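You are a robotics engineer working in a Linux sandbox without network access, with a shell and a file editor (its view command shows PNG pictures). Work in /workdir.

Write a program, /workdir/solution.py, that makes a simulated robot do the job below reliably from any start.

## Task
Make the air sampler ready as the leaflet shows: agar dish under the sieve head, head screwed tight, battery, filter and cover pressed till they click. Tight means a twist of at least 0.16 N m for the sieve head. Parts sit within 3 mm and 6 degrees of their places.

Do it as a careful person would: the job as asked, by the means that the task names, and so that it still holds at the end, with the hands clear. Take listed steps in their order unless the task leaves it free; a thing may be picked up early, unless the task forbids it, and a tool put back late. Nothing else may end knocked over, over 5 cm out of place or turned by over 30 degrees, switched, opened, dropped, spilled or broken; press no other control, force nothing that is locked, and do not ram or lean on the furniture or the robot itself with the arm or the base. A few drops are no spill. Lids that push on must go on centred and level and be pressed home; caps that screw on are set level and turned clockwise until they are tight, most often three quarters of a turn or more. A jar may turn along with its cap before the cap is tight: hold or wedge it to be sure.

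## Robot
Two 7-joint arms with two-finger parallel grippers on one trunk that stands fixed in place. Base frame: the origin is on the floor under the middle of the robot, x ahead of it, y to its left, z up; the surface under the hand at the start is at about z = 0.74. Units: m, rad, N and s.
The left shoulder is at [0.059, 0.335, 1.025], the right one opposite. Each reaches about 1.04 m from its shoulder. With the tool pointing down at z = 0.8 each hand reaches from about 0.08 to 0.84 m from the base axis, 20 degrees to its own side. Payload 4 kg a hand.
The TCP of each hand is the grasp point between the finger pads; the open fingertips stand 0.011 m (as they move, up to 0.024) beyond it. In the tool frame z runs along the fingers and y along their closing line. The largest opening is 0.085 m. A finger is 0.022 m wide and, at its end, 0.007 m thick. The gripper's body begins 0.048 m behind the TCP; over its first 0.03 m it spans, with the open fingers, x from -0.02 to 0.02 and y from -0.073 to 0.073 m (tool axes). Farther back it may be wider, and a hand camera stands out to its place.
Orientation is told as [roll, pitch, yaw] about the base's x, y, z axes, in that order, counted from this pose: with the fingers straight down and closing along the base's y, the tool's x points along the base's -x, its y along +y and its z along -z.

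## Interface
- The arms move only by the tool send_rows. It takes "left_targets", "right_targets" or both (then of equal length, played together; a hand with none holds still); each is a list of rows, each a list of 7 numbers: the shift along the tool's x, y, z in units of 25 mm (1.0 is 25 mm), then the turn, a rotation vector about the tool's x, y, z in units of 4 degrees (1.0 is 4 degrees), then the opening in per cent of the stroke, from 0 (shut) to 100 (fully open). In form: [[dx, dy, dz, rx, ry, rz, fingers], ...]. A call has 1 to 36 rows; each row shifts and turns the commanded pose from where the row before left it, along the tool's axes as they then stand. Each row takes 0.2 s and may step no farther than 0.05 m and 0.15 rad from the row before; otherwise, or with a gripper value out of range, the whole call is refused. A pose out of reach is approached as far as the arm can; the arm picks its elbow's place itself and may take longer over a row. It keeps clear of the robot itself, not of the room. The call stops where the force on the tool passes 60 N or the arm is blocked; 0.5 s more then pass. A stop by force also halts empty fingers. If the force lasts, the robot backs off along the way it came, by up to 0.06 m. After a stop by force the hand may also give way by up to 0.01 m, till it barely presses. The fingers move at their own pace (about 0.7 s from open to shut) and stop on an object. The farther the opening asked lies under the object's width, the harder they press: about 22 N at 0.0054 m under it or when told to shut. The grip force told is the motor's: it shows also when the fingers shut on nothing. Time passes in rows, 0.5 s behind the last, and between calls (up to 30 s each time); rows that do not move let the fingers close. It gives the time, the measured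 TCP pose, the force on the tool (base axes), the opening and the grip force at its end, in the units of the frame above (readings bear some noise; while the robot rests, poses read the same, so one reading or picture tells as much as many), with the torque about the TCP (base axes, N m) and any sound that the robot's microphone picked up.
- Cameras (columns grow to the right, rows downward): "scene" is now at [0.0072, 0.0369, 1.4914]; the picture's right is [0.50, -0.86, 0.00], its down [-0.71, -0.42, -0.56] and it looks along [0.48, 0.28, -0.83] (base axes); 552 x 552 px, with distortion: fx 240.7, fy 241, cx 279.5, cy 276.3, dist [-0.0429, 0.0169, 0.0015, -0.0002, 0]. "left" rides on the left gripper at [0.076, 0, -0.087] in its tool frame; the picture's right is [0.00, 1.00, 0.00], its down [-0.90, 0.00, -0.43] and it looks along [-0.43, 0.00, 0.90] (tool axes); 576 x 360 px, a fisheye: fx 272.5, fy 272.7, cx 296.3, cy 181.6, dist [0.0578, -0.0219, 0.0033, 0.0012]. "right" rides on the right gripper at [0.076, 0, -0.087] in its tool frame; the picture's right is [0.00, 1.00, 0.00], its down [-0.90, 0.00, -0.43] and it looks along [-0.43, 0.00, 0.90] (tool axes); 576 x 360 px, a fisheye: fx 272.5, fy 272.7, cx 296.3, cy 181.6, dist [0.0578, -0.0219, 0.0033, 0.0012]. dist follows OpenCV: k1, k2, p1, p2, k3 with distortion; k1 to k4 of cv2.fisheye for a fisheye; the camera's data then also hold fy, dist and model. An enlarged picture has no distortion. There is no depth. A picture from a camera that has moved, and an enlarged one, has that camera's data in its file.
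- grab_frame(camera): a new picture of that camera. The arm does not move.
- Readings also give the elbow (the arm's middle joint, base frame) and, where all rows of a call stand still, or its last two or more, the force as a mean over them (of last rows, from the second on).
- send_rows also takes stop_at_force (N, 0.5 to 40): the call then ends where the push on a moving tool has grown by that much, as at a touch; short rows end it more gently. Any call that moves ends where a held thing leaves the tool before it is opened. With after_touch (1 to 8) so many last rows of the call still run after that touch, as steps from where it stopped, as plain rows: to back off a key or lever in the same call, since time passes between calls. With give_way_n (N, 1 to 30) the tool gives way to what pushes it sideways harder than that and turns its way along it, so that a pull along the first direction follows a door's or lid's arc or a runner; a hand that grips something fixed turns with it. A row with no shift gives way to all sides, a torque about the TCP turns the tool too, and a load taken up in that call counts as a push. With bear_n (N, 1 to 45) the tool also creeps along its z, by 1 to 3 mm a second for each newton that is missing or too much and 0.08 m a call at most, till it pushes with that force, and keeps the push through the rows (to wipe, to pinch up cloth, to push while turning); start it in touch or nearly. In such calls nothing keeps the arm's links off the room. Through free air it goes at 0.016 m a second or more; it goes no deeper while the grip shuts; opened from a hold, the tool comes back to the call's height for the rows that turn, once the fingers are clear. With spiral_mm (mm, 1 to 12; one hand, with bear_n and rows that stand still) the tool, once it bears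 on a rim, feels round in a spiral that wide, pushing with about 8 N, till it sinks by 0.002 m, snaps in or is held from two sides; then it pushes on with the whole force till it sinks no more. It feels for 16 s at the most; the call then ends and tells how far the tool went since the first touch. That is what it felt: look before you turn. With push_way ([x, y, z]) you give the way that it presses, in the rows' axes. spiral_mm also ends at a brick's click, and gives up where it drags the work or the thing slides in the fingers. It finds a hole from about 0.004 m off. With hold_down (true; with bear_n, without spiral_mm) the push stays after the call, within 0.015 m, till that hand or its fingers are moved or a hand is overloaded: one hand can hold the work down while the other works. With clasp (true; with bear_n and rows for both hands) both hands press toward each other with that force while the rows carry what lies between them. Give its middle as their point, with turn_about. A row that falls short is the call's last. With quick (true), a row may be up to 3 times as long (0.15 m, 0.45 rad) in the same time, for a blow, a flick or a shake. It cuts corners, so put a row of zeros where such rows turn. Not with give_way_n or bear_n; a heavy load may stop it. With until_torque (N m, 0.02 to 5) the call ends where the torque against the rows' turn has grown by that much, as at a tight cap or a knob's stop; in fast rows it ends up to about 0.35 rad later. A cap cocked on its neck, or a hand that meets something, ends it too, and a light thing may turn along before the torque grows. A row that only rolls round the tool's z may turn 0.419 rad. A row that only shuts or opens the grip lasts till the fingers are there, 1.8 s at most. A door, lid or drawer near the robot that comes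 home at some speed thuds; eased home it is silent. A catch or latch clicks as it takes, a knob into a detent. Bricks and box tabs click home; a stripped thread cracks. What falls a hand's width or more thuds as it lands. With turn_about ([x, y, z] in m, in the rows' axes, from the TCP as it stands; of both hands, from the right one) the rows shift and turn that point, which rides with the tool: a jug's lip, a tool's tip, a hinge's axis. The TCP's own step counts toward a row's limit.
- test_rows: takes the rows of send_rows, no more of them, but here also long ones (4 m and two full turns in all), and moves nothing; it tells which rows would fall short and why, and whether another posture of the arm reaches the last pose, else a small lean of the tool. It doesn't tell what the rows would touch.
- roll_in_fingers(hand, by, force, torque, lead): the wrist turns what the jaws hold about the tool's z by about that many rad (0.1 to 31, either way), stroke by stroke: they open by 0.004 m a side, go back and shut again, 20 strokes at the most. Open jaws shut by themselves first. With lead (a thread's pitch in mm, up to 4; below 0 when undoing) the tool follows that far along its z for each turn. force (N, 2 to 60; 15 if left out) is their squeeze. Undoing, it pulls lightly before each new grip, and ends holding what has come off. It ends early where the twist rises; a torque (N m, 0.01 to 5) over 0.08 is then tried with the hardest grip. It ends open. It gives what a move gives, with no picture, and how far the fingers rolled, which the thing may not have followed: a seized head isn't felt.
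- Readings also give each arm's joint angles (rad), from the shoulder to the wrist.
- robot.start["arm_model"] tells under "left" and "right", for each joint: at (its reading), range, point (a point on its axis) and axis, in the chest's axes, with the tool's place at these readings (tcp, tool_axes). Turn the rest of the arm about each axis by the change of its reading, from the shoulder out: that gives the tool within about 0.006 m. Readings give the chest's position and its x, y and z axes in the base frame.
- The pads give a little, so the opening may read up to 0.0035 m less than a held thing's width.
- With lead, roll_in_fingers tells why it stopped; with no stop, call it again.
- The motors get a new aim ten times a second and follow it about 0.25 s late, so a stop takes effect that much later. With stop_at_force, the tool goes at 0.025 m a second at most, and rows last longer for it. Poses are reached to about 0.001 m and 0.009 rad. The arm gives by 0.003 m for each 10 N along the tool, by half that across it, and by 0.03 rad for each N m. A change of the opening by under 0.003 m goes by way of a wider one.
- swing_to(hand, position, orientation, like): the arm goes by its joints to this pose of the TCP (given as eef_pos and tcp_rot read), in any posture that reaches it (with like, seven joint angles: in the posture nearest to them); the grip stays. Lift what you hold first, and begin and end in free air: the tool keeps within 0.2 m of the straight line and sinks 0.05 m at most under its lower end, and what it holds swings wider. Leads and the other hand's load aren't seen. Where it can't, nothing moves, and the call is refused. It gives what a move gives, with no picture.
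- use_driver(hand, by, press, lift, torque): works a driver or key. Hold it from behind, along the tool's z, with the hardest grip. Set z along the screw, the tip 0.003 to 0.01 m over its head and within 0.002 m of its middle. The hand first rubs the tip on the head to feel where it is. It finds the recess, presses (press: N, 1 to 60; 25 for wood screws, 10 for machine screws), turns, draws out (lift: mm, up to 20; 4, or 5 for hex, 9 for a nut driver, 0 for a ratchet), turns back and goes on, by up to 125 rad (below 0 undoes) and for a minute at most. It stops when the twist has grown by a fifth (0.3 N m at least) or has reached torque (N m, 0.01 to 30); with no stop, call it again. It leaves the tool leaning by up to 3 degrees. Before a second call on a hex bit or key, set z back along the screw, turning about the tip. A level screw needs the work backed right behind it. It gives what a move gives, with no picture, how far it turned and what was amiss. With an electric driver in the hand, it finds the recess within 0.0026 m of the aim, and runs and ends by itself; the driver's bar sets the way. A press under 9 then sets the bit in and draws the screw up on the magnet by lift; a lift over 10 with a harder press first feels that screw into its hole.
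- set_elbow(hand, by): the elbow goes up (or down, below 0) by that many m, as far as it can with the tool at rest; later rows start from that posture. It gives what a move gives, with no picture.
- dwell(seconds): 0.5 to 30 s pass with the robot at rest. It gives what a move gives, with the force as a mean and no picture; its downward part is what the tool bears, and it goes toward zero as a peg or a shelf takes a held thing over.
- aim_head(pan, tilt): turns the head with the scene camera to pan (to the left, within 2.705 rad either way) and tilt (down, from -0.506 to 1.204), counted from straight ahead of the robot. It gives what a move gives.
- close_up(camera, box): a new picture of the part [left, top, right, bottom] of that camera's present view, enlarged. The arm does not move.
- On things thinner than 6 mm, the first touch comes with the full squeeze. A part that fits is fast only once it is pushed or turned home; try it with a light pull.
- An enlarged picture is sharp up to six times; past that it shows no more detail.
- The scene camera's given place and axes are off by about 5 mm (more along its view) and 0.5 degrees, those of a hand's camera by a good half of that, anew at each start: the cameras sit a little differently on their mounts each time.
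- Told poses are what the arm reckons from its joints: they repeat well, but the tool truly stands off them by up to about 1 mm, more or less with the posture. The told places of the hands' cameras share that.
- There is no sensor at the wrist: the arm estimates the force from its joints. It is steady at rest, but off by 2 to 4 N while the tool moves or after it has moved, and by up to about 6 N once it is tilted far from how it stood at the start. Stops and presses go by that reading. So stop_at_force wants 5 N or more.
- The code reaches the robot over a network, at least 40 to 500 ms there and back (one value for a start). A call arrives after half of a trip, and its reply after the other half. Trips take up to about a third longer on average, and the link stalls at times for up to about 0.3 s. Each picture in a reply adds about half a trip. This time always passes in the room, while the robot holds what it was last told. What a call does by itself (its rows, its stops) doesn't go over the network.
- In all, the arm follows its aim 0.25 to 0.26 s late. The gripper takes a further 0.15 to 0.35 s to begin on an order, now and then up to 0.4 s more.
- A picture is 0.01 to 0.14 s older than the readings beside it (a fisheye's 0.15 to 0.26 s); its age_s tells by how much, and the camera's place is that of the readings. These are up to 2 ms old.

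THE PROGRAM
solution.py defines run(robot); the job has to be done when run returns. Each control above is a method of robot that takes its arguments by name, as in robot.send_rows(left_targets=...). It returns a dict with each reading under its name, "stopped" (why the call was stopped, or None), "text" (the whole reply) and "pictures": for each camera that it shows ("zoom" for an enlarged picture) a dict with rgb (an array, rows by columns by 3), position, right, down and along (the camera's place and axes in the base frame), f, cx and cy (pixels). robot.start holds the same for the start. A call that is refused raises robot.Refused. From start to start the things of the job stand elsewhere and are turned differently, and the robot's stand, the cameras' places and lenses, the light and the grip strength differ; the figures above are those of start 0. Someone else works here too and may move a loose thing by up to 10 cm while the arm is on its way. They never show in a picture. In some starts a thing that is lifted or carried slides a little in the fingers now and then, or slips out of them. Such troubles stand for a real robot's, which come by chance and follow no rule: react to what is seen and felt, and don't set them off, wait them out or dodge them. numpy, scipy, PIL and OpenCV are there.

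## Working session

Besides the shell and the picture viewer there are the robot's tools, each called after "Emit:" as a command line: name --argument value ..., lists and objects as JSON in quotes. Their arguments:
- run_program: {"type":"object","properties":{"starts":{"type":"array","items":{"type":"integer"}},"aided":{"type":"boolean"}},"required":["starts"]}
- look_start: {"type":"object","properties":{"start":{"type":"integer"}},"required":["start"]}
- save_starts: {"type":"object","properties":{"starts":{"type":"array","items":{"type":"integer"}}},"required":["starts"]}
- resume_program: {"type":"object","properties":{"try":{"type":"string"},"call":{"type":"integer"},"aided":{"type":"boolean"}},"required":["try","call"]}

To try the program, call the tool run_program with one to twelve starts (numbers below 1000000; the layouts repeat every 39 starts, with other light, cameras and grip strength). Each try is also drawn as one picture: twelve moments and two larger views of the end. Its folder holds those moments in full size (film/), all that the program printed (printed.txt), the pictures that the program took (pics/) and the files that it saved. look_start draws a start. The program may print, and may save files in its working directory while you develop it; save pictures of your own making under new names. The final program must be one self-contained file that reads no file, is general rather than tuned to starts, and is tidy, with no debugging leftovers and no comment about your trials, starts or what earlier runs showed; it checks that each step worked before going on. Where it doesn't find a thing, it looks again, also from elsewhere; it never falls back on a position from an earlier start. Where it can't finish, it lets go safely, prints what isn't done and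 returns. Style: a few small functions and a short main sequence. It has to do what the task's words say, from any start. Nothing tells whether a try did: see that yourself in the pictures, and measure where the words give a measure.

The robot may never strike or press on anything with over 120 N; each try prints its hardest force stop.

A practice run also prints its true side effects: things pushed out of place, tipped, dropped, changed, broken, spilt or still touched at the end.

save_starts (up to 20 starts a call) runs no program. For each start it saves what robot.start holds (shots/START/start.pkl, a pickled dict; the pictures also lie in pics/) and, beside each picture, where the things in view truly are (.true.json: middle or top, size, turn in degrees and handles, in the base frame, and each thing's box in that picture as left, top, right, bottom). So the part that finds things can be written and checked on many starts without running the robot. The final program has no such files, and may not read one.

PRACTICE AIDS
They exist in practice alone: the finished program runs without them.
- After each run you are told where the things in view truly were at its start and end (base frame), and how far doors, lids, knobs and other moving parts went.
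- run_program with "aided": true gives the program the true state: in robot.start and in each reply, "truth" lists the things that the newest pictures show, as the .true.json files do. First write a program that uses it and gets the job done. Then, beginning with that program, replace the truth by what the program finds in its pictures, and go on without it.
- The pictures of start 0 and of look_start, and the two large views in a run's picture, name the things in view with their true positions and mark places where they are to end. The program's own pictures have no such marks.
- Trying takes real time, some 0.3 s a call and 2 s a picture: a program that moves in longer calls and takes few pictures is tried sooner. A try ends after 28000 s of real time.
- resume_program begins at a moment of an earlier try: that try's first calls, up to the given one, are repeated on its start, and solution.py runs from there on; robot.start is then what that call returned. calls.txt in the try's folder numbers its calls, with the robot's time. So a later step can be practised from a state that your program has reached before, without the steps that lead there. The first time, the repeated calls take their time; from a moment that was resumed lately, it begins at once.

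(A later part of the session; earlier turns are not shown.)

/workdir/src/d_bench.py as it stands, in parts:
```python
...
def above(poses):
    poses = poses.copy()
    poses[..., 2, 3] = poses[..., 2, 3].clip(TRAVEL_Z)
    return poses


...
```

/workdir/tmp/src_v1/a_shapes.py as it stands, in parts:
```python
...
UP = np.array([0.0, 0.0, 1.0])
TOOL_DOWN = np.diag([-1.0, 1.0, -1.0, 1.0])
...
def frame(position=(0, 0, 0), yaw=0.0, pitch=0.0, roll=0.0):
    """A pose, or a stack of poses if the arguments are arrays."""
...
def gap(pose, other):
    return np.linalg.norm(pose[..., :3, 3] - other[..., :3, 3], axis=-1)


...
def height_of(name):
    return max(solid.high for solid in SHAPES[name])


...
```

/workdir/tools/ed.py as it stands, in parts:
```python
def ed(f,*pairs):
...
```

```bash
cd /workdir; cat src/c_*.py; echo ------; cat tools/t_mock.py; echo -----; cat tools/t_mock2.py; cat tools/ed.py tools/final.py tools/build.sh tmp/lim.py
```

```text
# --------------------------------------------------------------------------------------- arms

class Trouble(Exception):
    """A step did not come out as it should."""


class NoRoom(Trouble):
    """Neither hand can get to where it is needed."""


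STROKE = 0.085
WIDE, NEAR = (180, 0), (125, 25)    # parts of a hand camera's view: half size and drop, in pixels


class Arm:
    """One arm with its gripper and camera."""

    def __init__(self, robot, side):
        self.robot, self.side, self.reply = robot, side, robot.start
        model = robot.start["arm_model"][side]
        points = np.array(model["point"] + [model["tcp"]]) + robot.start["chest position"]
        self.shoulder = np.r_[points[0, :2], points[1, 2]]
        self.links = np.linalg.norm(np.diff(points[1::2], axis=0), axis=1)
        self.sense = -np.sign(model["axis"][0][2])
        self.mount = inv(self.pose) @ camera_pose(robot.start["pictures"][side])
        self.mount_support = 0.0
        self.home = self.pose
        self.jaws = STROKE
        self.load = None        # the name of the held part
        self.grip = None        # its pose in the tool frame
        self.heard = ""
        self.shunned = []       # poses that it could not get to

    def read(self, name):
        return np.array(self.reply[f"{self.side}_{name}"])

    @property
    def pose(self):
        return frame(self.read("eef_pos"), *self.read("tcp_rot")[::-1]) @ TOOL_DOWN

    @property
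    def parked(self):
        return gap(self.pose, self.home) < 0.02

    def to_polar(self, pose):
        """Radius and bearing from the shoulder, height, wrist turn, pitch and roll of a tool pose."""
        x, y = pose[:2, 3] - self.shoulder[:2]
        yaw, pitch, roll = angles_of(pose @ TOOL_DOWN)
        bearing = np.arctan2(y, x)
        return np.array([np.hypot(x, y), bearing, pose[2, 3], (yaw - bearing) % (2 * np.pi) - np.pi, pitch, roll])

    def from_polar(self, polar):
        radius, bearing, height, turn, pitch, roll = np.transpose(polar)
        places = [self.shoulder[0] + radius * np.cos(bearing), self.shoulder[1] + radius * np.sin(bearing), height]
        return frame(np.transpose(places), turn + bearing + np.pi, pitch, roll) @ TOOL_DOWN

    def sweep(self, stops):
        """Poses a row apart that lead through some polar poses."""
        polar = []
        for start, end in zip(stops, stops[1:]):
            out, around, up, turn, pitch, roll = end - start
            length = np.linalg.norm([out, around * max(start[0], end[0]), up])
            count = int(max(length / 0.035, (abs(turn + around) + abs(pitch) + abs(roll)) / 0.14)) + 1
            polar.append(np.linspace(start, end, count + 1)[1:])
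        return self.from_polar(np.vstack(polar))

    def joints_for(self, poses):
        """Joint angles that reach the poses with the elbow up."""
        upper, fore, hand = self.links
        x, y, z = np.moveaxis(poses[..., :3, 3] - hand * poses[..., :3, 2] - self.shoulder, -1, 0)
        bearing = np.arctan2(y, x)
        elbow = np.arccos(np.clip((x * x + y * y + z * z - upper ** 2 - fore ** 2) / (2 * upper * fore), -1, 1))
        lift = np.arctan2(np.hypot(x, y), z) - np.arctan2(fore * np.sin(elbow), upper + fore * np.cos(elbow))
        wrist = inv(frame(yaw=bearing, pitch=lift + elbow)) @ poses
        twist = np.arctan2(wrist[..., 1, 2], wrist[..., 0, 2])
        bend = np.arccos(wrist[..., 2, 2].clip(-1, 1))
        roll = np.arctan2(-wrist[..., 2, 1], wrist[..., 2, 0])
        return np.stack([-self.sense * bearing, lift, 0 * lift, elbow, self.sense * twist, bend,
                         self.sense * roll], -1)

    def elbow_for(self, poses):
        turn, lift = np.moveaxis(self.joints_for(poses)[..., :2], -1, 0)
        return self.shoulder + self.links[0] * frame(yaw=-self.sense * turn, pitch=lift)[..., :3, 2]

    def strain(self, poses):
        """0 for a comfortable posture, 1 or more for one too near the ends of the joints."""
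        elbow, twist, bend, roll = np.moveaxis(np.abs(self.joints_for(poses))[..., 3:], -1, 0)
        return np.max([(1.0 - elbow) / 0.55, (elbow - 2.25) / 0.2, (twist - 1.2) / 1.2, (bend - 1.75) / 0.2,
                       (0.45 - bend) / 0.3, (roll - 1.9) / 0.7], axis=0).clip(0)

    def take_in(self, reply):
        self.reply = reply
        self.heard += " " + str(reply.get("heard", ""))

    def follow(self, poses, start=None, **options):
        """Sends the tool through the poses, a row each. Gives why it stopped, if it did."""
        steps = inv(np.array([self.pose if start is None else start, *poses[:-1]])) @ poses
        turns = Rotation.from_matrix(steps[:, :3, :3]).as_rotvec(degrees=True)
        rows = np.c_[steps[:, :3, 3] / 0.025, turns / 4, np.full(len(steps), 100 * self.jaws / STROKE)].tolist()
        for first in range(0, len(rows), 36):
            self.take_in(self.robot.send_rows(**{f"{self.side}_targets": rows[first:first + 36]}, **options))
            if "out of reach" in self.reply["text"] or "arm was blocked" in self.reply["text"]:
                self.shunned.append(poses[-1])
                raise Trouble(f"the {self.side} arm fell short of its aim")
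            if self.reply["stopped"]:
                return self.reply["stopped"]
        return None

    def run_through(self, poses, start=None):
        stopped = self.follow(poses, start)
        if stopped:
            raise Trouble(stopped)

    def move(self, goal):
        """A straight move through free air."""
        self.run_through(line(self.pose, goal, 0.025))

    def feel(self, goal, force, step=0.005):
        """A slow straight move that ends early at a push. Gives whether it did."""
        return bool(self.follow(line(self.pose, goal, step), stop_at_force=force))

    def approach(self, goal):
        """A slow straight move on which nothing should be touched."""
        if self.feel(goal, 8) and gap(self.pose, goal) > 0.002:
            self.shunned.append(goal)
            raise Trouble(f"the {self.side} hand met something on its way")

    def swing(self, goal):
        self.take_in(self.robot.swing_to(hand=self.side, position=goal[:3, 3].tolist(),
                                         orientation=angles_of(goal @ TOOL_DOWN)[::-1].tolist(),
                                         like=self.joints_for(goal).tolist()))
        if self.reply["stopped"]:
            raise Trouble(self.reply["stopped"])

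    def raise_elbow(self):
        self.take_in(self.robot.set_elbow(hand=self.side, by=0.15))
        note("elbow raised", self.read("elbow"), self.read("joint angles"), self.pose)

    def set_jaws(self, opening):
        self.jaws = np.clip(opening, 0, STROKE)
        self.follow([self.pose])

    def close_on(self, width, squeeze):
        self.set_jaws(width - squeeze)
        note("gripped", self.read("opening"), self.read("grip_force"))
        if abs(self.read("opening") - width) > 0.004:
            raise Trouble(f"the {self.side} fingers did not close on the part")

    def look(self, part_of_view):
        half, drop = part_of_view
        lens = self.robot.start["pictures"][self.side]
        column, row = round(lens["cx"]), lens["rgb"].shape[0] // 2 + drop
        box = [column - half, row - half, column + half, row + half]
        picture = self.robot.close_up(camera=self.side, box=box)["pictures"]["zoom"]
        return View(picture, self.pose @ self.mount, [(finger_solids(self.read("opening")), self.pose)])

    def calibrate(self):
        """Finds how the camera truly sits on the hand, from the open finger pads in its picture."""
        view = self.look(NEAR)
        view.screens = []
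        slack = np.array([0.003] * 3 + [0.006] * 3)
        pose, offsets = self.pose @ ACROSS, np.linspace(-0.009, 0.009, 7)
        for tries in (grid(offsets, [0], offsets[1::2]), grid([0], offsets), grid([0], offsets / 3)):
            pose, support = best_fit(fit(view, OPEN_PADS, guess, slack) for guess in pose @ frame(tries))
        pose = pose @ inv(ACROSS)
        note("calibrate", self.side, support, inv(self.pose) @ pose)
        if support > self.mount_support:
            self.mount, self.mount_support = inv(pose) @ view.pose, support


def line(start, goal, step):
    """Poses a row apart on the straight way from start to goal."""
    turn = Rotation.from_matrix((inv(start) @ goal)[:3, :3]).as_rotvec()
    count = int(max(gap(start, goal) / step, np.linalg.norm(turn) / 0.14)) + 1
    share = np.linspace(0, 1, count + 1)[1:, None]
    poses = frame(start[:3, 3] + share * (goal - start)[:3, 3])
    poses[:, :3, :3] = start[:3, :3] @ Rotation.from_rotvec(share * turn).as_matrix()
    return poses
------
import sys,time,os; sys.path.insert(0,'/workdir/tools')
os.environ['OMP_NUM_THREADS']='1'; os.environ['OPENBLAS_NUM_THREADS']='1'
import warnings; warnings.simplefilter("ignore")
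import vis; from vis import *
from multiprocessing import Pool
L=pickle.load(open('/workdir/tools/layouts.pkl','rb'))
LOG=[]
def nt(*a):
    if a[0] in('plan',): LOG.append(' '.join(map(vis._fmt,a)))
vis.note=nt
def setpose(a,p):
    a.reply=dict(a.reply); a.reply[a.side+'_eef_pos']=p[:3,3]; a.reply[a.side+'_tcp_rot']=angles_of(p@TOOL_DOWN)[::-1]
    if not a.load: a.reply[a.side+'_opening']=a.jaws
def follow(a,poses,start=None,**k): setpose(a,poses[-1])
def close_on(a,w,s): a.jaws=w-s; a.reply[a.side+'_opening']=w; a.picks+=1
Arm.raise_elbow=lambda a:None; Arm.follow=follow; Arm.swing=lambda a,g:setpose(a,g); Arm.close_on=close_on; Arm.look=lambda a,p:None; Arm.picks=0
def cal(a): a.mount_support=1
Arm.calibrate=cal
vis.notice=lambda *a:True; vis.confirm=lambda *a:np.eye(4); vis.measure_load=lambda *a:None; vis.locate=lambda *a,**k:True
def setup(s,name):
    b=Bench(Fake(pickle.load(open(f'/workdir/shots/{s}/start.pkl','rb')))); b.loose={k:v.copy() for k,v in L[s].items()}
    for n in PARTS:
        if n==name: break
        del b.loose[n]; b.fitted[n]=frame((PARTS[n].x,0,PARTS[n].seat if n!='head' else .052))
    for a in b.arms: draw_back(b,a)
    return b
def job(args):
    s,name,tilt,seed=args; rng=np.random.default_rng(seed*100+s); b=setup(s,name); p0=b.loose[name]
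    while True:
        T=tilted(name,tilt,72); r=rng.uniform(0,.09); an=rng.uniform(0,7)
        p=shifted(grounded(name,T[rng.integers(len(T))]),p0[:3,3]+[r*np.cos(an),r*np.sin(an),0])
        loc=(inv(b.loose['table'])@p)[:3,3]
        if distance(b.things(name),carry(p,hull(SHAPES[name]))).min()>.001 and abs(loc[0])<.37 and abs(loc[1])<.19: break
    b.loose[name]=p; LOG.clear(); t=time.process_time()
    near=min((distance([bd],carry(p,hull(SHAPES[name]))).min(),n) for n,bd in [(n,(BOARD if n=='leaflet' else SHAPES[n],b.loose[n])) for n in b.loose if n not in(name,'table')])
    for attempt in range(6):
        try:
            for a in b.arms:
                if a.load: vis.set_down(b,a)
            a=vis.fetch(b,name); vis.travel(b,a,above(vis.placing(b,a)[1])); res='ok'; break
        except Trouble as e:
            res=str(e)
            if 'no hand has room' in res: break
    return args,res,sum(a.picks for a in b.arms),vis._fmt(p),near,list(LOG),time.process_time()-t
if __name__=='__main__':
    cases=[(c.split(':')[0],int(c.split(':')[1])) for c in sys.argv[1].split(',')]; n=int(sys.argv[2])
    R=Pool(2).map(job,[(s,name,t,k) for name,t in cases for s in range(39) for k in range(n)],1)
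    pickle.dump(R,open('/workdir/tmp/mock.pkl','wb'))
    for c in cases:
        Q=[r for r in R if r[0][1:3]==c]
        print(c,'ok',sum(r[1]=='ok' for r in Q),'of',len(Q),'picks',np.bincount([r[2] for r in Q if r[1]=='ok']),'t %.1f'%np.mean([r[-1] for r in Q]))
        for r in [r for r in Q if r[1]!='ok'][:8]: print('   ',r[0],r[1],r[2],r[3],'%.0f %s'%(r[4][0]*1e3,r[4][1]))
-----
from t_mock import *
def follow(a,poses,start=None,**k): setpose(a,poses[-1]); a.heard='snap'
Arm.follow=follow
vis.inspect=lambda *a:None
def th(b,a,hold,angle,gently): b.fitted['head'][2,3]=.052; return False,1
vis.twist_head=th
def job2(args):
    s,seed=args; rng=np.random.default_rng(seed*100+s); b=setup(s,'battery'); name='sampler' if seed%2==0 else list(PARTS)[rng.integers(5)]; p0=b.loose[name]
    for i in range(10000):
        an=rng.uniform(0,7); r=.1 if i<200 else .04
        p=shifted(p0,[r*np.cos(an),r*np.sin(an),0]); H=carry(p,hull(SHAPES[name])); loc=carry(inv(b.loose['table']),H)
        if distance(b.things(name),H).min()>.003 and all(distance([(SHAPES[name],p)],carry(b.loose[n],hull(SHAPES[n]))).min()>.003 for n in PARTS if n!=name) and (np.abs(loc[:,:2])<[.39,.21]).all(): break
    b.loose[name]=p if seed else p0; LOG.clear()
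    try: vis.look_down_at(b,b.loose['sampler'][:3,3]); vis.assemble(b); [vis.park(b,a) for a in b.arms]; res='ok'
    except Trouble as e: res=str(e)
    far=[]
    for spot in carry(b.loose["table"], grid([0, 0.25, -0.25, -0.47], [-0.05])):
        try: vis.look_down_at(b,spot)
        except Trouble as e: far.append(str(e))
    return args,name,res,sum(a.picks for a in b.arms),vis._fmt(p),far,list(LOG)
if __name__=='__main__':
    R=Pool(2).map(job2,[(s,k) for s in range(39) for k in range(int(sys.argv[1]))],1); pickle.dump(R,open('/workdir/tmp/mock2.pkl','wb'))
    print('ok',sum(r[2]=='ok' for r in R),'of',len(R),'picks',np.bincount([r[3] for r in R]))
    for r in R:
        if r[2]!='ok' or r[5] and r[0][1]==0: print(*r[:6])
def ed(f,*pairs):
    p='/workdir/src/'+{'a':'a_shapes','b':'b_vision','c':'c_arm','d':'d_bench','e':'e_steps'}[f]+'.py'; s=open(p).read()
    for a,b in zip(pairs[::2],pairs[1::2]):
        if isinstance(a,tuple):
            i=s.index(a[0]); j=s.index(a[1],i) if a[1] else len(s); s=s[:i]+b+s[j:]
        else:
            assert s.count(a)==1,(a,s.count(a)); s=s.replace(a,b)
    open(p,'w').write(s)
import glob,re,ast
s=''.join(open(f).read() for f in sorted(glob.glob('/workdir/src/[a-z]_*.py')))
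s=''.join(l for l in s.splitlines(True) if not re.match(r'\s*(if [^:]*: )?note\(',l))
t=ast.parse(s)
assert not re.search(r'\b(note|miss)\(',s)
names=[n.id for n in ast.walk(t) if isinstance(n,ast.Name) and isinstance(n.ctx,ast.Load)]+[n.attr for n in ast.walk(t) if isinstance(n,ast.Attribute)]
for n in ast.walk(t):
    if isinstance(n,(ast.FunctionDef,ast.ClassDef)) and n.name not in names and not n.name.startswith('__'): print('unused',n.name)
    if isinstance(n,ast.FunctionDef):
        loads={m.id for m in ast.walk(n) if isinstance(m,ast.Name) and isinstance(m.ctx,ast.Load)}
        for m in ast.walk(n):
            if isinstance(m,ast.Name) and isinstance(m.ctx,ast.Store) and m.id not in loads and m.id!='_': print('unused local',n.name,m.id)
        for a in n.args.args:
            if a.arg not in loads: print('unused arg',n.name,a.arg)
for n in t.body:
    if isinstance(n,ast.Assign):
        for m in ast.walk(n.targets[0]):
            if isinstance(m,ast.Name) and m.id not in names: print('unused',m.id)
open('/workdir/solution.py','w').write(s)
print(len(s.splitlines()),'lines; longest',max(map(len,s.splitlines())))
cd /workdir; cat src/[a-z]_*.py $1 tools/dev_log.py > solution.py; python3 -m pyflakes solution.py 2>/dev/null; python3 -c "import ast;ast.parse(open('/workdir/solution.py').read())"
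_LIMIT=420
```

```bash
cd /workdir; cat src/d_*.py
```

```text
# -------------------------------------------------------------------------------------- bench

class Bench:
    """The arms, and where things stood when they were last seen."""

    def __init__(self, robot):
        self.robot = robot
        self.arms = [Arm(robot, "left"), Arm(robot, "right")]
        self.loose = {}         # poses in the base frame
        self.fitted = {}        # poses in the sampler's frame
        self.secured = set()    # parts that have clicked or are screwed tight

    def pose_of(self, name):
        return self.loose["sampler"] @ self.fitted[name] if name in self.fitted else self.loose[name]

    def seat(self, name):
        return self.loose["sampler"] @ frame((PARTS[name].x, 0, PARTS[name].seat))

    def room_at(self, points):
        """How far points are from the wall and the furniture."""
        return distance([(ROOM, self.loose["table"])], points)

    def shape(self, look):
        """The solids that make up a look; the sampler's include the parts that are fitted to it."""
        fitted = self.fitted if look == "sampler" else {}
        return SHAPES[look] + [solid._replace(x=seat[0, 3], low=solid.low + seat[2, 3], high=solid.high + seat[2, 3])
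                               for part, seat in fitted.items() for solid in SHAPES[part]]

    def things(self, but=None):
        """The leaflet, the sampler and the parts as (solids, pose) bodies."""
        poses = {name: self.pose_of(name) for name in [*self.loose, *(self.fitted if but != "sampler" else ())]}
        poses.update({arm.load: arm.pose @ arm.grip for arm in self.arms if arm.load})
        return [(BOARD if name == "leaflet" else SHAPES[name], pose)
                for name, pose in poses.items() if name not in (but, "table")]


# ----------------------------------------------------------------------------------- planning

TRAVEL_Z = TABLE_Z + 0.165      # the height of the TCP on the way from place to place
MOST_LEAN = np.radians(58)
LEANS = np.radians([0, 8, -8, 15, -15, 22, -22, 32, -32, 45, -45])
SLANTS = np.radians([45, -45, 54, -54, 75, -75, 100, -100, 120, -120, 135, -135, 144, -144])


def above(poses):
    poses = poses.copy()
    poses[..., 2, 3] = poses[..., 2, 3].clip(TRAVEL_Z)
    return poses


def cost(bench, arm, poses, opening, but, margin):
    """How awkward each pose is for a hand; infinite where it can't go."""
    strain = arm.strain(poses)
    usable = (strain < 1) & (poses[..., 2, 2] < -np.cos(MOST_LEAN))
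    total = np.where(usable, strain ** 2, np.inf)
    centres, radii = hand_balls(opening)
    points = carry(poses[usable], centres)
    idle = [(IDLE_HAND, other.home) for other in bench.arms if other is not arm]
    for body in [(ROOM, bench.loose["table"]), (TRUNK, frame())] + idle + bench.things(but):
        room = (distance([body], points) - radii).min(-1)
        total[usable] += np.where(room > 0, 2 * ramp(room, margin, 0) ** 2, np.inf)
    return total


def descent_cost(bench, arm, poses, opening, but):
    """The cost of coming straight down to each pose, best with level fingers and the elbow off the wall."""
    way = [poses + share * (above(poses) - poses) for share in (0, 0.12, 0.35, 1)]
    elbow_room = bench.room_at(arm.elbow_for(poses))
    return (cost(bench, arm, np.array(way), opening, but, 0.015).max(0) + 100 * poses[:, 2, 1] ** 2
            + np.where(elbow_room > 0.14, 20 * ramp(elbow_room, 0.26, 0.14) ** 2, np.inf))


def detour(arm, poses):
    """A cost that favours the hand that is out already, turned as it is, and not as it failed before."""
    failures = sum((gap(poses, goal) < 0.2) & (turn_between(poses, goal) < 0.3) for goal in arm.shunned)
    return 0.1 * np.sqrt(turn_between(poses, arm.pose)) + 0.1 * arm.parked + failures ** 2


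def easiest(bench, arm, poses, opening, but=None):
    """The cost and the pose that suits a hand best."""
    costs = descent_cost(bench, arm, poses, opening, but) + detour(arm, poses)
    return costs.min(), poses[costs.argmin()]


def cheapest(options, what):
    """The rest of the option whose first entry, its cost, is lowest."""
    best = min(options, key=lambda option: option[0], default=[np.inf])
    note("plan", what, *[getattr(x, "side", x) for x in best if np.ndim(x) < 3])
    if np.isinf(best[0]):
        raise NoRoom(f"no hand has room to {what}")
    return best[1:]


def route_cost(bench, arm, route):
    """Favours short ways that keep well clear of things, and a held part over the table."""
    costs = 0.2 + cost(bench, arm, route, max(arm.jaws, arm.read("opening")), arm.load, 0.05)
    if arm.load:
        costs += ramp((inv(bench.loose["table"]) @ route)[:, 1, 3], -0.12, -0.22)
    return costs[:-1].sum()


def sweep_to(bench, arm, goal):
    """Takes a hand to a pose above the things by a short, clear way, turning where there is room."""
    start, end = arm.to_polar(arm.pose), arm.to_polar(goal)
    bearings = [start[1], end[1], (start[1] + end[1]) / 2, -0.5 * arm.sense]
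    routes = [arm.sweep([start, end])] + [
        arm.sweep([start, np.r_[via, start[3:] * kept], np.r_[via, end[3:] * kept], end])
        for via in grid(np.arange(0.26, 0.7, 0.08), bearings, [max(start[2], end[2])])
        for kept in ([1, 1, 1], [1, 0, 0])]
    costs = [route_cost(bench, arm, route) for route in routes]
    note("travel", arm.side, np.argmin(costs), min(costs), end)
    if np.isinf(min(costs)):
        arm.shunned.append(goal)
        raise Trouble(f"the {arm.side} hand has no clear way")
    arm.run_through(routes[np.argmin(costs)])


def park(bench, arm):
    if not arm.parked:
        sweep_to(bench, arm, arm.home)


def travel(bench, arm, goal):
    """Parks the other arm and brings this one out, with its elbow up, to a pose above the things."""
    for other in bench.arms:
        if other is not arm:
            park(bench, other)
    if arm.parked:
        _, bearing, _, turn, _, _ = arm.to_polar(goal)
        facing = arm.from_polar([0.27, bearing, 1.0, np.clip(turn, -2, 2), 0, 0])
        sweep_to(bench, arm, facing)
        arm.swing(facing)
    sweep_to(bench, arm, goal)
    if bench.room_at(arm.read("elbow")) < min(0.23, bench.room_at(arm.elbow_for(goal)) - 0.03):
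        arm.raise_elbow()


def draw_back(bench, arm):
    """Pulls an arm in, sets its elbow up and parks it as far to its side as the room allows."""
    _, bearing, height, turn, _, _ = arm.to_polar(arm.pose)
    arm.move(arm.from_polar([0.3, bearing, max(height, 1.0), turn, 0, 0]))
    turn = -1.5 * arm.sense * np.sign(arm.read("joint angles")[6])
    arm.swing(arm.from_polar([0.3, bearing, 1.0, turn, 0, 0]))
    arm.calibrate()
    arc = arm.sweep(np.array([[0.26, arm.sense * bearing, 1.0, turn, 0, 0] for bearing in (-0.6, 1.5)]))
    clear = np.cumprod(bench.room_at(arc[:, :3, 3]) > 0.15)
    arm.home = arc[max(clear.sum() - 1, 0)]
    park(bench, arm)
    if arm.mount_support < 0.8:
        arm.calibrate()
    if arm.mount_support < 0.5:
        raise Trouble(f"the {arm.side} camera does not show the finger pads clearly")


def holds(name):
    """Ways to hold a part: a penalty, the width held and tool poses all round it, in its frame."""
    part = PARTS[name]
    for lean, (quarters, width) in product(LEANS, enumerate(part.widths)):
        depth = (part.hold - part.tips - 0.011 * abs(np.sin(lean))) / np.cos(lean)
        if depth > MM:
            tool = frame(part.hold * UP, quarters * np.pi / 2, lean) @ TOOL_DOWN
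            yield 2 * abs(lean), width, symmetries(name) @ tool @ frame((depth - fingertip(width)) * UP)


def slanting_holds(name):
    """Holds for a fallen part: across its body, with room to stand it up, or at worst by its ends."""
    body = max(SHAPES[name], key=lambda solid: solid.half_x * solid.half_y * (solid.high - solid.low))
    halves = [body.half_x, body.half_y]
    for lean, quarters in product(SLANTS, range(len(set(halves)))):
        way, width = -np.array([np.sin(lean), 0, np.cos(lean)]), 2 * halves[1 - quarters]
        room = [halves[quarters], 0, (body.high - body.low) / 2] - 0.011 * np.abs(way[::-1]) - 0.003
        tips = (body.low + body.high) / 2 * UP + np.sign(way) * np.minimum(room, 0.008 * np.abs(way))
        tool = frame(yaw=quarters * np.pi / 2) @ frame(tips, pitch=lean) @ TOOL_DOWN
        yield 8 * abs(lean), width, symmetries(name) @ tool @ frame(-fingertip(width) * UP)
    length = height_of(name)
    by_ends = frame(length / 2 * UP, roll=np.pi / 2) @ TOOL_DOWN @ frame((0.003 - fingertip(length)) * UP)
    yield 20, length, spins(36) @ by_ends


def touches(point):
    """Ways to put the shut fingertips on a point from above: a penalty and tool poses all round it."""
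    for lean in LEANS[:9]:
        tool = frame(pitch=lean) @ TOOL_DOWN @ frame((0.01 * np.sign(lean), 0, -fingertip(0)))
        yield 2 * abs(lean), frame(point) @ spins(24) @ tool


def lets_stand(tool, width):
    """Whether a part in this hold can be stood on the table."""
    centres, radii = hand_balls(width + 0.008)
    return tool[2, 2] < -np.cos(MOST_LEAN) and (carry(tool, centres)[:, 2] > radii).all()


def symmetries(name):
    return spins(2 if name == "battery" else 36)


def rolls(name):
    return spins(4 if name == "battery" else 36)


# ------------------------------------------------------------------------------------ finding

ON_TABLE = np.array([0.01, 0.01, 0.0003, 0.004, 0.004, 0.15])
PROPPED = np.array([0.01, 0.01, 0.01, 0.2, 0.2, 0.2])
SLID = np.array([0.002, 0.0007, 0.002, 0.01, 0.004, 0.02])
SWUNG = np.array([0.002, 0.0007, 0.002, 0.01, 0.06, 0.02])
IN_SEAT = np.array([0.002, 0.002, 0.002, 0.04, 0.04, 0.04])
SEARCH_X, SEARCH_Y = (-0.65, 0.4), (-0.22, 0.22)    # in the table's frame
Sighting = namedtuple("Sighting", "pose support merit")
COLOUR_WEIGHT = 0.6     # of the colour score, beside the edge support, in a merit
# The least colour score and edge support with which a thing counts as found.
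CONVINCING = {"leaflet": (0.45, 0.5), "sampler": (0.46, 0.55), "battery": (0.6, 0.55), "filter": (0.48, 0.5),
              "dish": (0.5, 0.5), "head": (0.75, 0.45), "cover": (0.6, 0.6),
              "fallen dish": (0.8, 0.58), "fallen head": (0.88, 0.55),
              "seated battery": (0.3, 0.5), "seated filter": (0.1, 0.55), "seated dish": (0.08, 0.33),
              "seated head": (0, 0.45), "seated cover": (0.3, 0.5)}
# The tilts, in degrees, at which a fallen part comes to rest.
RESTS = {name: (90, 180) for name in PARTS} | {"cover": (141, 180)}


def find_table(bench):
    """Looks for the table round the spot that the head looks at, and turns the head till it shows."""
    for pan in (None, 0.0, 0.6, -0.6, 1.2, -1.2):
        if pan is not None:
            bench.robot.aim_head(pan=pan, tilt=0.95)
        view = View(bench.robot.grab_frame(camera="scene")["pictures"]["scene"])
        spot = view.pose[:3, 3] + view.pose[:3, 2] * (TABLE_Z - view.pose[2, 3]) / view.pose[2, 2]
        places = spot + grid(*[np.arange(-0.36, 0.37, 0.02)] * 2)
        for _, rough in search(view, SHAPES["table"], places, spins(72)[36:], 1, 0.35):
            pose, support = best_fit(fit(view, SHAPES["table"], guess, ON_TABLE * [3, 3, 0, 0, 0, 1])
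                                     for guess in rough @ frame(grid([-0.03, 0, 0.03], [0, 0.035, 0.07])))
            note("table", support, pose)
            if support > 0.42:
                return pose
    raise Trouble("the table is nowhere to be seen")


def tilted(name, tilt, count):
    """The different ways in which a part can lean by so many degrees, with its middle at the origin."""
    sides = spins(4)[:2 if name == "battery" and tilt % 180 else 1]
    headings = spins(count)[:count if tilt % 180 else count // 2 if name == "battery" else 1]
    return combined(headings, frame(pitch=np.radians(tilt)) @ frame(-height_of(name) / 2 * UP) @ sides)


def table_spots(bench, step, heights=(0.0,)):
    """A grid over the table and the free end of the one next to it."""
    spots = grid(np.arange(*SEARCH_X, step), np.arange(*SEARCH_Y, step), heights)
    return carry(bench.loose["table"], spots[distance([(ROOM[2:], frame())], spots) > 0])


def standing_poses(bench, name):
    """The places and turns in which a thing may stand, and how unsure each of them is."""
    table = bench.loose["table"]
    if name == "leaflet":
        return (carry(table, grid(np.arange(-0.22, 0.22, 0.008), np.arange(-0.04, 0.16, 0.008))),
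                frame(yaw=angles_of(table)[0] + np.linspace(-0.3, 0.3, 13), roll=np.radians(75)), ON_TABLE)
    if name == "sampler":
        return table_spots(bench, 0.008), spins(48), ON_TABLE
    return table_spots(bench, 0.004), [grounded(name, turn) for turn in tilted(name, 0, 24)], ON_TABLE


def fallen_poses(bench, name):
    turns = [grounded(name, turn) for tilt in RESTS[name] for turn in tilted(name, tilt, 24)]
    return table_spots(bench, 0.004), turns, ON_TABLE


def propped_poses(bench, name):
    """Places and turns of a part that has fallen on or against another thing."""
    places = table_spots(bench, 0.007, np.arange(0.02, 0.12, 0.015))
    room = distance(bench.things(name), places)
    turns = np.vstack([tilted(name, tilt, 12) for tilt in range(0, 181, 20)])
    return places[(room > 0.005) & (room < 0.032)], turns, PROPPED


def is_propped(bench, name, pose):
    """Whether a part in this pose is near enough to another thing to rest on it."""
    points = grid(*[np.arange(-0.033, 0.052, 0.003)] * 3)
    inside = points[distance([(SHAPES[name], frame())], points) < MM]
    note("  propped", distance(bench.things(name), carry(pose, inside)).min())
    return distance(bench.things(name), carry(pose, inside)).min() < 0.011


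def sightings(bench, view, look, places, turns, slack):
    """The convincing poses among some places and turns."""
    solids, (least_score, least_support) = bench.shape(look), CONVINCING[look]
    for score, guess in search(view, solids, places, turns, 8, least_score):
        pose, support = fit(view, solids, guess, slack)
        if support > least_support:
            note("  sighting", look, score, support, pose, miss(look.split()[-1], pose))
            yield Sighting(pose, support, COLOUR_WEIGHT * score + support + 0.05 * pose[2, 2])


def seat_sightings(view, name, seat):
    """The pose of a part in its seat, if it shows there."""
    least_score, least_support = CONVINCING["seated " + name]
    pose, support = refit(view, SHAPES[name], seat, IN_SEAT)
    note("  seat", name, support, inv(seat) @ pose, miss(name, pose))
    if support > least_support and view.shows(pose[:3, 3] + height_of(name) * UP):
        score = colour_score(view, SHAPES[name], shifted(pose, -pose[:3, 3]), pose[None, :3, 3])[0]
        note("  seat score", name, score)
        if score > least_score:
            yield Sighting(pose, support, COLOUR_WEIGHT * score + support)


def find_anew(bench, view, name, thorough):
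    """The best sighting of a thing anywhere in a view: standing, fallen, in its seat or propped."""
    thorough = thorough and name in PARTS and view.is_close
    seen = [Sighting(None, 0, 0), *sightings(bench, view, name, *standing_poses(bench, name))]
    if name in COLOURFUL or thorough:
        seen += sightings(bench, view, FALLEN_LOOKS.get(name, name), *fallen_poses(bench, name))
    if thorough:
        seen += seat_sightings(view, name, bench.seat(name))
    if name in COLOURFUL and thorough and max(sighting.support for sighting in seen) < 0.8:
        seen += [sighting for sighting in sightings(bench, view, name, *propped_poses(bench, name))
                 if sighting.support > 0.72 and is_propped(bench, name, sighting.pose)]
    return max(seen, key=lambda sighting: sighting.merit)


def locate(bench, view, name, thorough=True, least_support=0.5):
    """Measures a loose thing where it was last seen or, if it fits clearly better, elsewhere."""
    view, pose, support, look_about = view.behind(bench.things(name)), bench.loose.get(name), 0, True
    standing = pose is None or pose[2, 2] > 0.7
    if pose is not None:
        pose, support = refit(view, bench.shape(name if standing else FALLEN_LOOKS.get(name, name)), pose, ON_TABLE)
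        if support: note("  local", name, support, pose, miss(name, pose))
        support *= support > least_support
        look_about = support < 0.8 and name != "leaflet" and (thorough or view.shows(pose[:3, 3] + 0.02 * UP))
    if look_about:
        other = find_anew(bench, view, name, thorough)
        if other.support > support + 0.1 * standing:
            pose, support = other.pose, other.support
    if support:
        bench.loose[name] = pose
    return support > 0


def confirm(bench, view, name):
    """Measures a thing once more, just before the hand gets to it. Gives the correction."""
    before = bench.loose[name]
    seen = locate(bench, view, name, least_support=0.38)
    if not seen or gap(before, bench.loose[name]) > 0.006 or turn_between(before, bench.loose[name]) > 0.2:
        raise Trouble(f"the {name} is no longer where it was")
    return bench.loose[name] @ inv(before)


def notice(bench, view, wanted):
    """Brings the places of the loose things in a view up to date. Gives whether the wanted one shows."""
    in_use = [*bench.fitted, *(arm.load for arm in bench.arms)]
    names = [name for name in ("leaflet", "sampler", *PARTS)
             if name not in in_use and (view.is_close or name == wanted or name not in bench.loose)]
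    return wanted in [name for name in names if locate(bench, view, name, name == wanted)]


def overview(bench):
    """An enlarged picture of the table from the head camera."""
    view = View(bench.robot.grab_frame(camera="scene")["pictures"]["scene"])
    pixels = view.project(carry(bench.loose["table"], grid(SEARCH_X, SEARCH_Y)))
    middle, half = (pixels.min(0) + pixels.max(0)) / 2, np.ptp(pixels, axis=0).max() / 2 + 5
    box = np.r_[middle - half, middle + half].round().astype(int).clip(0, len(view.rgb)).tolist()
    return View(bench.robot.close_up(camera="scene", box=box)["pictures"]["zoom"])


def look_down_at(bench, spot):
    """A wide view of a spot on the table from a hand camera, high above it."""
    options = []
    for arm, lean in product(bench.arms, (0, -0.45, 0.45)):
        tool = frame(pitch=lean) @ TOOL_DOWN @ frame((0.075, 0, -0.24))
        awkward, pose = easiest(bench, arm, frame([*spot[:2], TABLE_Z]) @ spins(24) @ tool, STROKE)
        options.append((awkward + 3 * abs(lean), arm, pose))
    arm, pose = cheapest(options, "look at the table")
    arm.jaws = arm.jaws if arm.load else STROKE
    travel(bench, arm, pose)
    return arm.look(WIDE)


def close_views(bench, wanted):
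    """Views from the hands: from where they are, where the head sees a thing, then spot by spot."""
    for arm in bench.arms:
        if not arm.parked:
            yield arm.look(WIDE)
            park(bench, arm)
    if notice(bench, overview(bench), wanted):
        yield look_down_at(bench, bench.loose[wanted][:3, 3])
    for spot in carry(bench.loose["table"], grid([0, 0.25, -0.25, -0.47], [-0.05])):
        yield look_down_at(bench, spot)


def survey(bench, wanted):
    if not any(notice(bench, view, wanted) for view in close_views(bench, wanted)):
        raise Trouble(f"the {wanted} is nowhere to be seen")
```

```bash
cd /workdir; cat src/e_*.py
```

```text
# -------------------------------------------------------------------------------------- steps

HANDY = (0.45, 0)               # a spot that both arms reach with ease
LEAD = 0.003 / (2 * np.pi)      # how far the sieve head sinks for each radian
TIGHT_SEAT = 0.052
TIGHT_TWIST = 0.2
FIRM_TWIST = 0.32     # ends a stroke at the end of the thread
HARD_TWIST = 0.55     # ends a stroke anywhere


def get_ready(bench):
    bench.loose["table"] = find_table(bench)
    for arm in bench.arms:
        draw_back(bench, arm)
        arm.calibrate()
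    if not notice(bench, overview(bench), "leaflet"):
        survey(bench, "leaflet")
    rough = dict(bench.loose)
    survey(bench, "sampler")
    head_camera_error = (bench.loose["sampler"] - rough.get("sampler", np.inf))[:3, 3]
    if np.linalg.norm(head_camera_error) < 0.035:
        for name in rough:
            if name == "leaflet" or bench.loose[name] is rough[name]:
                bench.loose[name] = shifted(rough[name], head_camera_error)


def hover(bench, wanted, plan):
    """Brings a hand above the pose that a plan gives, planning anew until the view from there agrees."""
    if wanted and wanted not in bench.loose:
        survey(bench, wanted)
    arm, pose, *_ = plan()
    for _ in range(5):
        arm.jaws = arm.jaws if arm.load else STROKE
        travel(bench, arm, above(pose))
        if not notice(bench, arm.look(WIDE), wanted) and wanted:
            survey(bench, wanted)
        arm, pose, *details = plan()
        if gap(arm.pose, above(pose)) < 0.02 and turn_between(arm.pose, pose) < 0.3:
            return arm, pose, *details
    raise Trouble("things do not stay where they were seen")


def pick_up(bench, name):
    """Lifts a part, if possible in a hold in which the same hand can put it in."""
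    def plan():
        options = []
        for arm, (penalty, width, tools) in product(bench.arms, [*holds(name), *slanting_holds(name)]):
            putting, _ = easiest(bench, arm, bench.seat(name) @ tools, width + 0.008, name)
            regripping = 12 if lets_stand(tools[0], width) else 35
            for cramped, opening in ((0, width + 0.016), (2, width + 0.007)):
                taking, pose = easiest(bench, arm, bench.loose[name] @ tools, opening, name)
                options.append((penalty + cramped + taking + min(putting, regripping), arm, pose, width, opening))
        return cheapest(options, f"take the {name}")

    arm, pose, width, opening = hover(bench, name, plan)
    arm.jaws = opening
    arm.move(shifted(pose, 0.05 * UP))
    pose = confirm(bench, arm.look(NEAR), name) @ pose
    arm.approach(pose)
    note("at", arm.pose, (arm.pose - pose)[:3, 3] * 1e3)
    arm.close_on(width, 0.008)
    arm.load, arm.grip = name, inv(arm.pose) @ bench.loose.pop(name)
    arm.grip[1, 3] = -arm.grip[1, 2] * height_of(name) / 2
    arm.move(above(arm.pose))
    return arm


def measure_load(arm, view):
    """Finds how the held part lies in the fingers now: as it did, unless slid or swung fits better."""
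    def borne_out(result):
        return result[1] * len(match_outline(view, solids, result[0], SPANS[-1])[0])

    tool, solids = arm.pose, SHAPES[arm.load]
    slides = frame(grid([-0.004, 0, 0.004], [0], np.arange(0, 0.013, 0.003)))
    swings = combined(slides[1::2], frame(pitch=np.array([-0.2, 0.2])))
    pose, support = refit(view, solids, tool @ arm.grip, SLID, tool)
    for changes, slack, good_enough in ((slides, SLID, 0.85), (slides, SWUNG, 0.78), (swings, SWUNG, 0.6)):
        if support < good_enough:
            other = max((fit(view, solids, guess, slack, tool) for guess in tool @ changes @ arm.grip), key=borne_out)
            if other[1] > support + 0.05 and borne_out(other) > 1.1 * borne_out((pose, support)):
                pose, support = other
    note("  load", support, pose, miss(arm.load, pose), "slid", inv(tool) @ pose @ inv(arm.grip))
    if support < 0.4:
        raise Trouble(f"the {arm.load} is not seen in the fingers")
    arm.grip = inv(tool) @ pose


def let_go(arm):
    arm.set_jaws(arm.read("opening") + 0.008)
    arm.load = None
    arm.move(above(arm.pose))


def set_down(bench, arm):
    """Puts the held part on a free spot near both arms: upright if it can, else ready to be stood up."""
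    def plan():
        spots = carry(bench.loose["table"], grid(np.arange(-0.3, 0.31, 0.04), np.arange(-0.11, 0.1, 0.03)))
        crowding = ramp(distance(bench.things(name), spots + 0.01 * UP), 0.07, 0.04)
        ranks = (10 * crowding + 3 * np.linalg.norm(spots[:, :2] - HANDY, axis=1))[crowding < 1].repeat(24)
        places = combined(frame(spots[crowding < 1]), spins(24))
        next_hold = places @ frame(0.03 * UP, pitch=np.pi / 4) @ TOOL_DOWN
        standing_up = np.min([descent_cost(bench, hand, next_hold, 0.06, name) for hand in bench.arms], 0)
        options = []
        for tilt in (0, 45, 60, 141) if name == "cover" else (0, 90, 180):
            turns = frame(pitch=np.radians(tilt)) @ rolls(name)
            rest = grounded(name, turns[(turns @ inv(arm.grip))[:, 2, 2].argmin()])
            poses = places @ rest @ inv(arm.grip)
            elsewhere = gap(above(poses), arm.pose) > 0.015
            costs = (ranks + tilt + bool(tilt) * standing_up.clip(0, 20) + detour(arm, poses) + elsewhere
                     + descent_cost(bench, arm, poses, arm.read("opening") + 0.008, name))
            options.append((costs.min(), arm, poses[costs.argmin()]))
        return cheapest(options, f"set the {name} down")

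    name = arm.load
    _, pose = hover(bench, None, plan)
    arm.move(shifted(pose, 0.025 * UP))
    arm.feel(shifted(pose, -MM * UP), 6, 0.002)
    note("set down", (arm.pose - pose)[:3, 3] * 1e3, arm.read("force"))
    bench.loose[name] = arm.pose @ arm.grip
    let_go(arm)


def placing(bench, arm):
    """The cost and the tool pose of the easiest way to have the held part in its seat."""
    poses = bench.seat(arm.load) @ symmetries(arm.load) @ inv(arm.grip)
    return easiest(bench, arm, poses, arm.read("opening") + 0.008, arm.load)


def ways_out(bench, name):
    """Ways to slide a part along the table, pushed from behind or drawn by a flat top.

    Gives a cost, where the fingertips begin, what they may touch there and their way.
    """
    points = carry(bench.loose[name], hull(SHAPES[name]))
    middle = (points.min(0) + points.max(0)) / 2
    for heading in spins(16)[:, :3, 0]:
        way = 0.05 * heading
        room = distance(bench.things(name), points + np.linspace(0, way, 6)[:, None]).min(1)
        if room.min() > min(room[0], 0.004) - MM and carry(inv(bench.loose["table"]), middle + way)[0, 1] > -0.16:
            rank = 50 * np.linalg.norm((middle + way)[:2] - HANDY) - 150 * min(room[-1], 0.04)
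            behind = middle + (((points - middle) @ heading).min() - 0.012) * heading
            yield rank, np.r_[behind[:2], TABLE_Z + 0.006], None, way
            if name == "battery" or bench.loose[name][2, 2] < -0.9:
                yield rank, np.r_[middle[:2], points[:, 2].max() - 0.003], name, way


def slide_out(bench, name):
    """Slides a part that no hand has room to take toward the open, with shut fingers."""
    def plan():
        options = []
        for arm, (rank, start, touched, way) in product(bench.arms, ways_out(bench, name)):
            for penalty, poses in touches(start):
                costs = (descent_cost(bench, arm, poses, 0, touched) + detour(arm, poses)
                         + descent_cost(bench, arm, shifted(poses, way), 0, name))
                options.append((rank + penalty + costs.min(), arm, poses[costs.argmin()], way))
        return cheapest(options, f"reach the {name}")

    arm, pose, way = hover(bench, name, plan)
    arm.set_jaws(0)
    if not arm.feel(pose, 20):
        note("drag down", (arm.pose - pose)[:3, 3] * 1e3, arm.read("force"))
        arm.feel(shifted(pose, way), 15)
    note("dragged", (arm.pose - pose)[:3, 3] * 1e3, arm.read("force"))
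    arm.move(above(arm.pose))
    survey(bench, name)


def fetch(bench, name):
    """Gets a part into a hand that can put it in; a fallen or far one is set down and taken anew."""
    for _ in range(5):
        try:
            arm = pick_up(bench, name)
        except NoRoom:
            slide_out(bench, name)
            continue
        if np.isfinite(placing(bench, arm)[0]):
            return arm
        set_down(bench, arm)
    raise Trouble(f"no hand can hold the {name} so that it goes in")


def insert(bench, arm):
    name, part = arm.load, PARTS[arm.load]

    def plan():
        awkward, pose = placing(bench, arm)
        return cheapest([(awkward, arm, pose)], f"put the {name} in")

    def height():
        return (inv(bench.loose["sampler"]) @ arm.pose @ arm.grip)[2, 3]

    hover(bench, "sampler", plan)
    measure_load(arm, arm.look(NEAR))
    poised, entered = (part.mouth - part.seat + 0.006) * UP, (part.mouth + part.seat) / 2
    goal = plan()[1]
    arm.move(above(goal))
    arm.heard = ""
    arm.approach(shifted(goal, poised))
    view = arm.look(NEAR)
    measure_load(arm, view)
    confirm(bench, view, "sampler")
    goal = plan()[1]
    note("correction", (goal - arm.pose)[:3, 3] * 1e3)
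    way_in = np.vstack([line(arm.pose, shifted(goal, poised - 0.003 * UP), 0.002),
                        line(shifted(goal, poised - 0.003 * UP), shifted(goal, -0.002 * UP), 0.002)])
    arm.follow(way_in, stop_at_force=7)
    note("down", height(), (goal - arm.pose)[:3, 3] * 1e3, arm.read("force"))
    if height() > entered:
        arm.follow([arm.pose] * 3, bear_n=8, spiral_mm=3, push_way=(-arm.pose[2, :3]).tolist())
        note("spiral", height(), (goal - arm.pose)[:3, 3] * 1e3, arm.read("force"))
    if height() > entered:
        raise Trouble(f"the {name} did not enter its seat")
    if name in CLICKING and "snap" not in arm.heard:
        arm.feel(shifted(arm.pose, (part.seat - height() - 0.012) * UP), 22, 0.002)
        note("pressed", height(), arm.read("force"))
    if name in CLICKING and "snap" in arm.heard:
        bench.secured.add(name)
    bench.fitted[name] = frame((part.x, 0, part.seat))
    let_go(arm)
    inspect(bench, arm, name)


def inspect(bench, arm, name):
    """Checks by a hand camera that a part sits where it belongs; if not, it counts as loose again."""
    def looks():
        if arm:
            yield arm.look(NEAR)
        yield look_down_at(bench, bench.seat(name)[:3, 3])
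        survey(bench, "sampler")
        yield look_down_at(bench, bench.seat(name)[:3, 3])

    room = 0.006 if name in CLICKING and name not in bench.secured else 0.003
    for view in looks():
        if locate(bench, view, "sampler"):
            place = bench.pose_of(name)
            for pose, *_ in seat_sightings(view.behind(bench.things(name)), name, place):
                if gap(pose, place) < room and pose[2, 2] > np.cos(np.radians(5)):
                    return
    del bench.fitted[name]
    bench.secured.discard(name)
    raise Trouble(f"the {name} does not sit in its place")


def press_home(bench, name):
    """Presses on a part with shut fingers if it has not clicked yet."""
    def plan():
        options = []
        for arm, (penalty, poses) in product(bench.arms, touches(bench.seat(name)[:3, 3] + height_of(name) * UP)):
            awkward, pose = easiest(bench, arm, poses, 0, name)
            options.append((awkward + penalty, arm, pose))
        return cheapest(options, f"press the {name}")

    arm, pose = hover(bench, "sampler", plan)
    arm.set_jaws(0)
    arm.heard = ""
    arm.feel(shifted(pose, -0.012 * UP), 32)
    note("top press", (arm.pose - pose)[:3, 3] * 1e3, arm.read("force"))
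    arm.move(above(pose))
    if "snap" in arm.heard:
        bench.secured.add(name)
    arm.set_jaws(STROKE)
    inspect(bench, arm, name)
    if name not in bench.secured:
        raise Trouble(f"the {name} did not click")


def twist_head(bench, arm, hold, angle, gently):
    """One stroke from a hold in the head's frame: grip, turn clockwise, let go and turn back.

    Gives whether the head resisted on the way, and the twist that it held at the end.
    """
    def turned(angle, sink, step):
        share = np.linspace(0, 1, int(abs(angle) / step) + 2)
        return bench.pose_of("head") @ frame(-sink * share[:, None] * UP, -angle * share) @ hold

    width, free_height = PARTS["head"].widths[0], bench.fitted["head"][2, 3] - TIGHT_SEAT
    way = turned(angle, min(angle * LEAD, free_height), 0.07 if gently else 0.14)
    arm.close_on(width, 0.0065)
    unloaded = arm.read("moment")[2]
    if gently:
        for start, end in zip(way, way[1:]):
            arm.run_through([end], start)
            note("   step", arm.read("moment")[2] - unloaded)
            run_down = angles_of(way[0] @ inv(end))[0] * LEAD > free_height
            resisted = arm.read("moment")[2] - unloaded > (FIRM_TWIST if run_down else HARD_TWIST)
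            if resisted:
                break
    else:
        resisted = bool(arm.follow(way[1:], way[0], until_torque=0.45))
        end = arm.pose if resisted else way[-1]
    loaded = arm.read("moment")[2]
    arm.set_jaws(width + 0.008)
    twist, angle = loaded - arm.read("moment")[2], angles_of(way[0] @ inv(end))[0]
    note("stroke", free_height / LEAD, angle, "twist", twist, arm.pose)
    bench.fitted["head"][2, 3] -= min(angle * LEAD, free_height)
    arm.run_through(turned(angle, 0, 0.14)[-2::-1], end)
    return resisted, twist


def screw_tight(bench):
    """Runs the sieve head down its thread, then turns it by short strokes till it holds the twist."""
    def plan():
        options, lowest = [], bench.loose["sampler"] @ frame((PARTS["head"].x, 0, TIGHT_SEAT))
        for arm, (penalty, width, tools) in product(bench.arms, holds("head")):
            costs = descent_cost(bench, arm, lowest @ tools, width + 0.008, "head")
            for steps in (12, 8, 4):
                worst = np.max([np.roll(costs, k) for k in range(steps + 1)], 0) + detour(arm, lowest @ tools)
                hold = tools[worst.argmin()]
                options.append((penalty + worst.min() + 8 / steps, arm, bench.pose_of("head") @ hold,
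                                hold, 2 * np.pi * steps / len(tools)))
        return cheapest(options, "turn the head")

    arm, start, hold, stroke = hover(bench, "sampler", plan)
    arm.jaws = PARTS["head"].widths[0] + 0.008
    arm.move(shifted(start, 0.025 * UP))
    confirm(bench, arm.look(NEAR), "sampler")
    arm.approach(bench.pose_of("head") @ hold)
    for _ in range(int(20 / stroke) + 10):
        free_turn = (bench.fitted["head"][2, 3] - TIGHT_SEAT) / LEAD - 0.3
        resisted = free_turn > 0.01 and twist_head(bench, arm, hold, min(free_turn, stroke), gently=False)[0]
        if (resisted or free_turn < stroke) and all(
                twist_head(bench, arm, hold, 0.69, gently=True)[1] > TIGHT_TWIST for _ in range(2)):
            break
    else:
        raise Trouble("the head does not come tight")
    bench.fitted["head"][2, 3] = TIGHT_SEAT
    arm.move(above(arm.pose))
    inspect(bench, arm, "head")
    bench.secured |= {"dish", "head"}


def back_off(bench):
    """Lifts the hands clear and puts down what they still hold."""
    for arm in bench.arms:
        arm.take_in(bench.robot.dwell(seconds=0.5))
        if arm.read("opening") < arm.jaws + 0.002:
            arm.load = None
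        if arm.pose[2, 3] < TRAVEL_Z - 0.005:
            if not arm.load:
                arm.set_jaws(arm.read("opening") + 0.006)
            arm.move(above(arm.pose))
    for arm in bench.arms:
        if abs(arm.read("joint angles")[2]) > 1.4:
            park(bench, arm)
        if arm.load:
            set_down(bench, arm)


def recheck_dish(bench):
    """Makes sure that a mishap with the head has left the dish in its seat, unless the head hides it."""
    if "head" not in bench.loose:
        survey(bench, "head")
    if gap(bench.loose["head"], bench.seat("head")) > 0.02:
        inspect(bench, None, "dish")


def assemble(bench):
    """Fits and secures the parts in their order, going on from what is done already."""
    if "dish" in bench.fitted and "head" not in bench.fitted:
        recheck_dish(bench)
    for name in PARTS:
        if name not in bench.fitted:
            insert(bench, fetch(bench, name))
        if name in CLICKING and name not in bench.secured:
            press_home(bench, name)
        if name == "head" and name not in bench.secured:
            screw_tight(bench)


def withdraw(bench):
    back_off(bench)
    for arm in bench.arms:
        park(bench, arm)


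def persevere(step, bench, attempts):
    """Does a step, backing off and taking it up again after a trouble. Gives whether it got done."""
    troubles = Counter()
    while troubles.total() < attempts and max(troubles.values(), default=0) < 6:
        try:
            if troubles:
                back_off(bench)
            step(bench)
            return True
        except (Trouble, bench.robot.Refused) as trouble:
            print("Trouble:", trouble)
            troubles[str(trouble)] += 1
    return False


def run(robot):
    bench = Bench(robot)
    if persevere(get_ready, bench, 4):
        persevere(assemble, bench, 20)
    if not persevere(withdraw, bench, 3):
        print("The hands could not be taken clear.")
    undone = [name for name in PARTS if name not in bench.secured]
    print("Not fitted and secured: " + ", ".join(undone) if undone else "The air sampler is ready.")
```

```bash
cd /workdir/tools; python3 - <<'E'
from ed import ed
ed('e','next_hold = places @ frame(0.03 * UP, pitch=np.pi / 4) @ TOOL_DOWN','next_hold = places @ frame((height_of(name) / 2 + 0.018, 0, 0.026), pitch=np.pi / 4) @ TOOL_DOWN',
 'elsewhere = gap(above(poses), arm.pose) > 0.015','elsewhere = 0.5 * (gap(above(poses), arm.pose) > 0.015)')
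E
time timeout 560 python3 t_mock.py filter:180,battery:90 2
```

```text
('filter', 180) ok 77 of 78 picks [ 0  0 64 13] t 3.1
    (8, 'filter', 180, 1) no hand can hold the filter so that it goes in 0 <769.2 -8.9 789.0 | 0.0 0.0 0.0> 25 sampler
('battery', 90) ok 77 of 78 picks [ 0  5 51 21] t 3.8
    (33, 'battery', 90, 1) no hand can hold the battery so that it goes in 0 <715.3 211.3 762.2 | 170.0 0.0 90.0> 2 sampler
real	5m16.658s
user	9m23.661s
sys	0m3.391s
```

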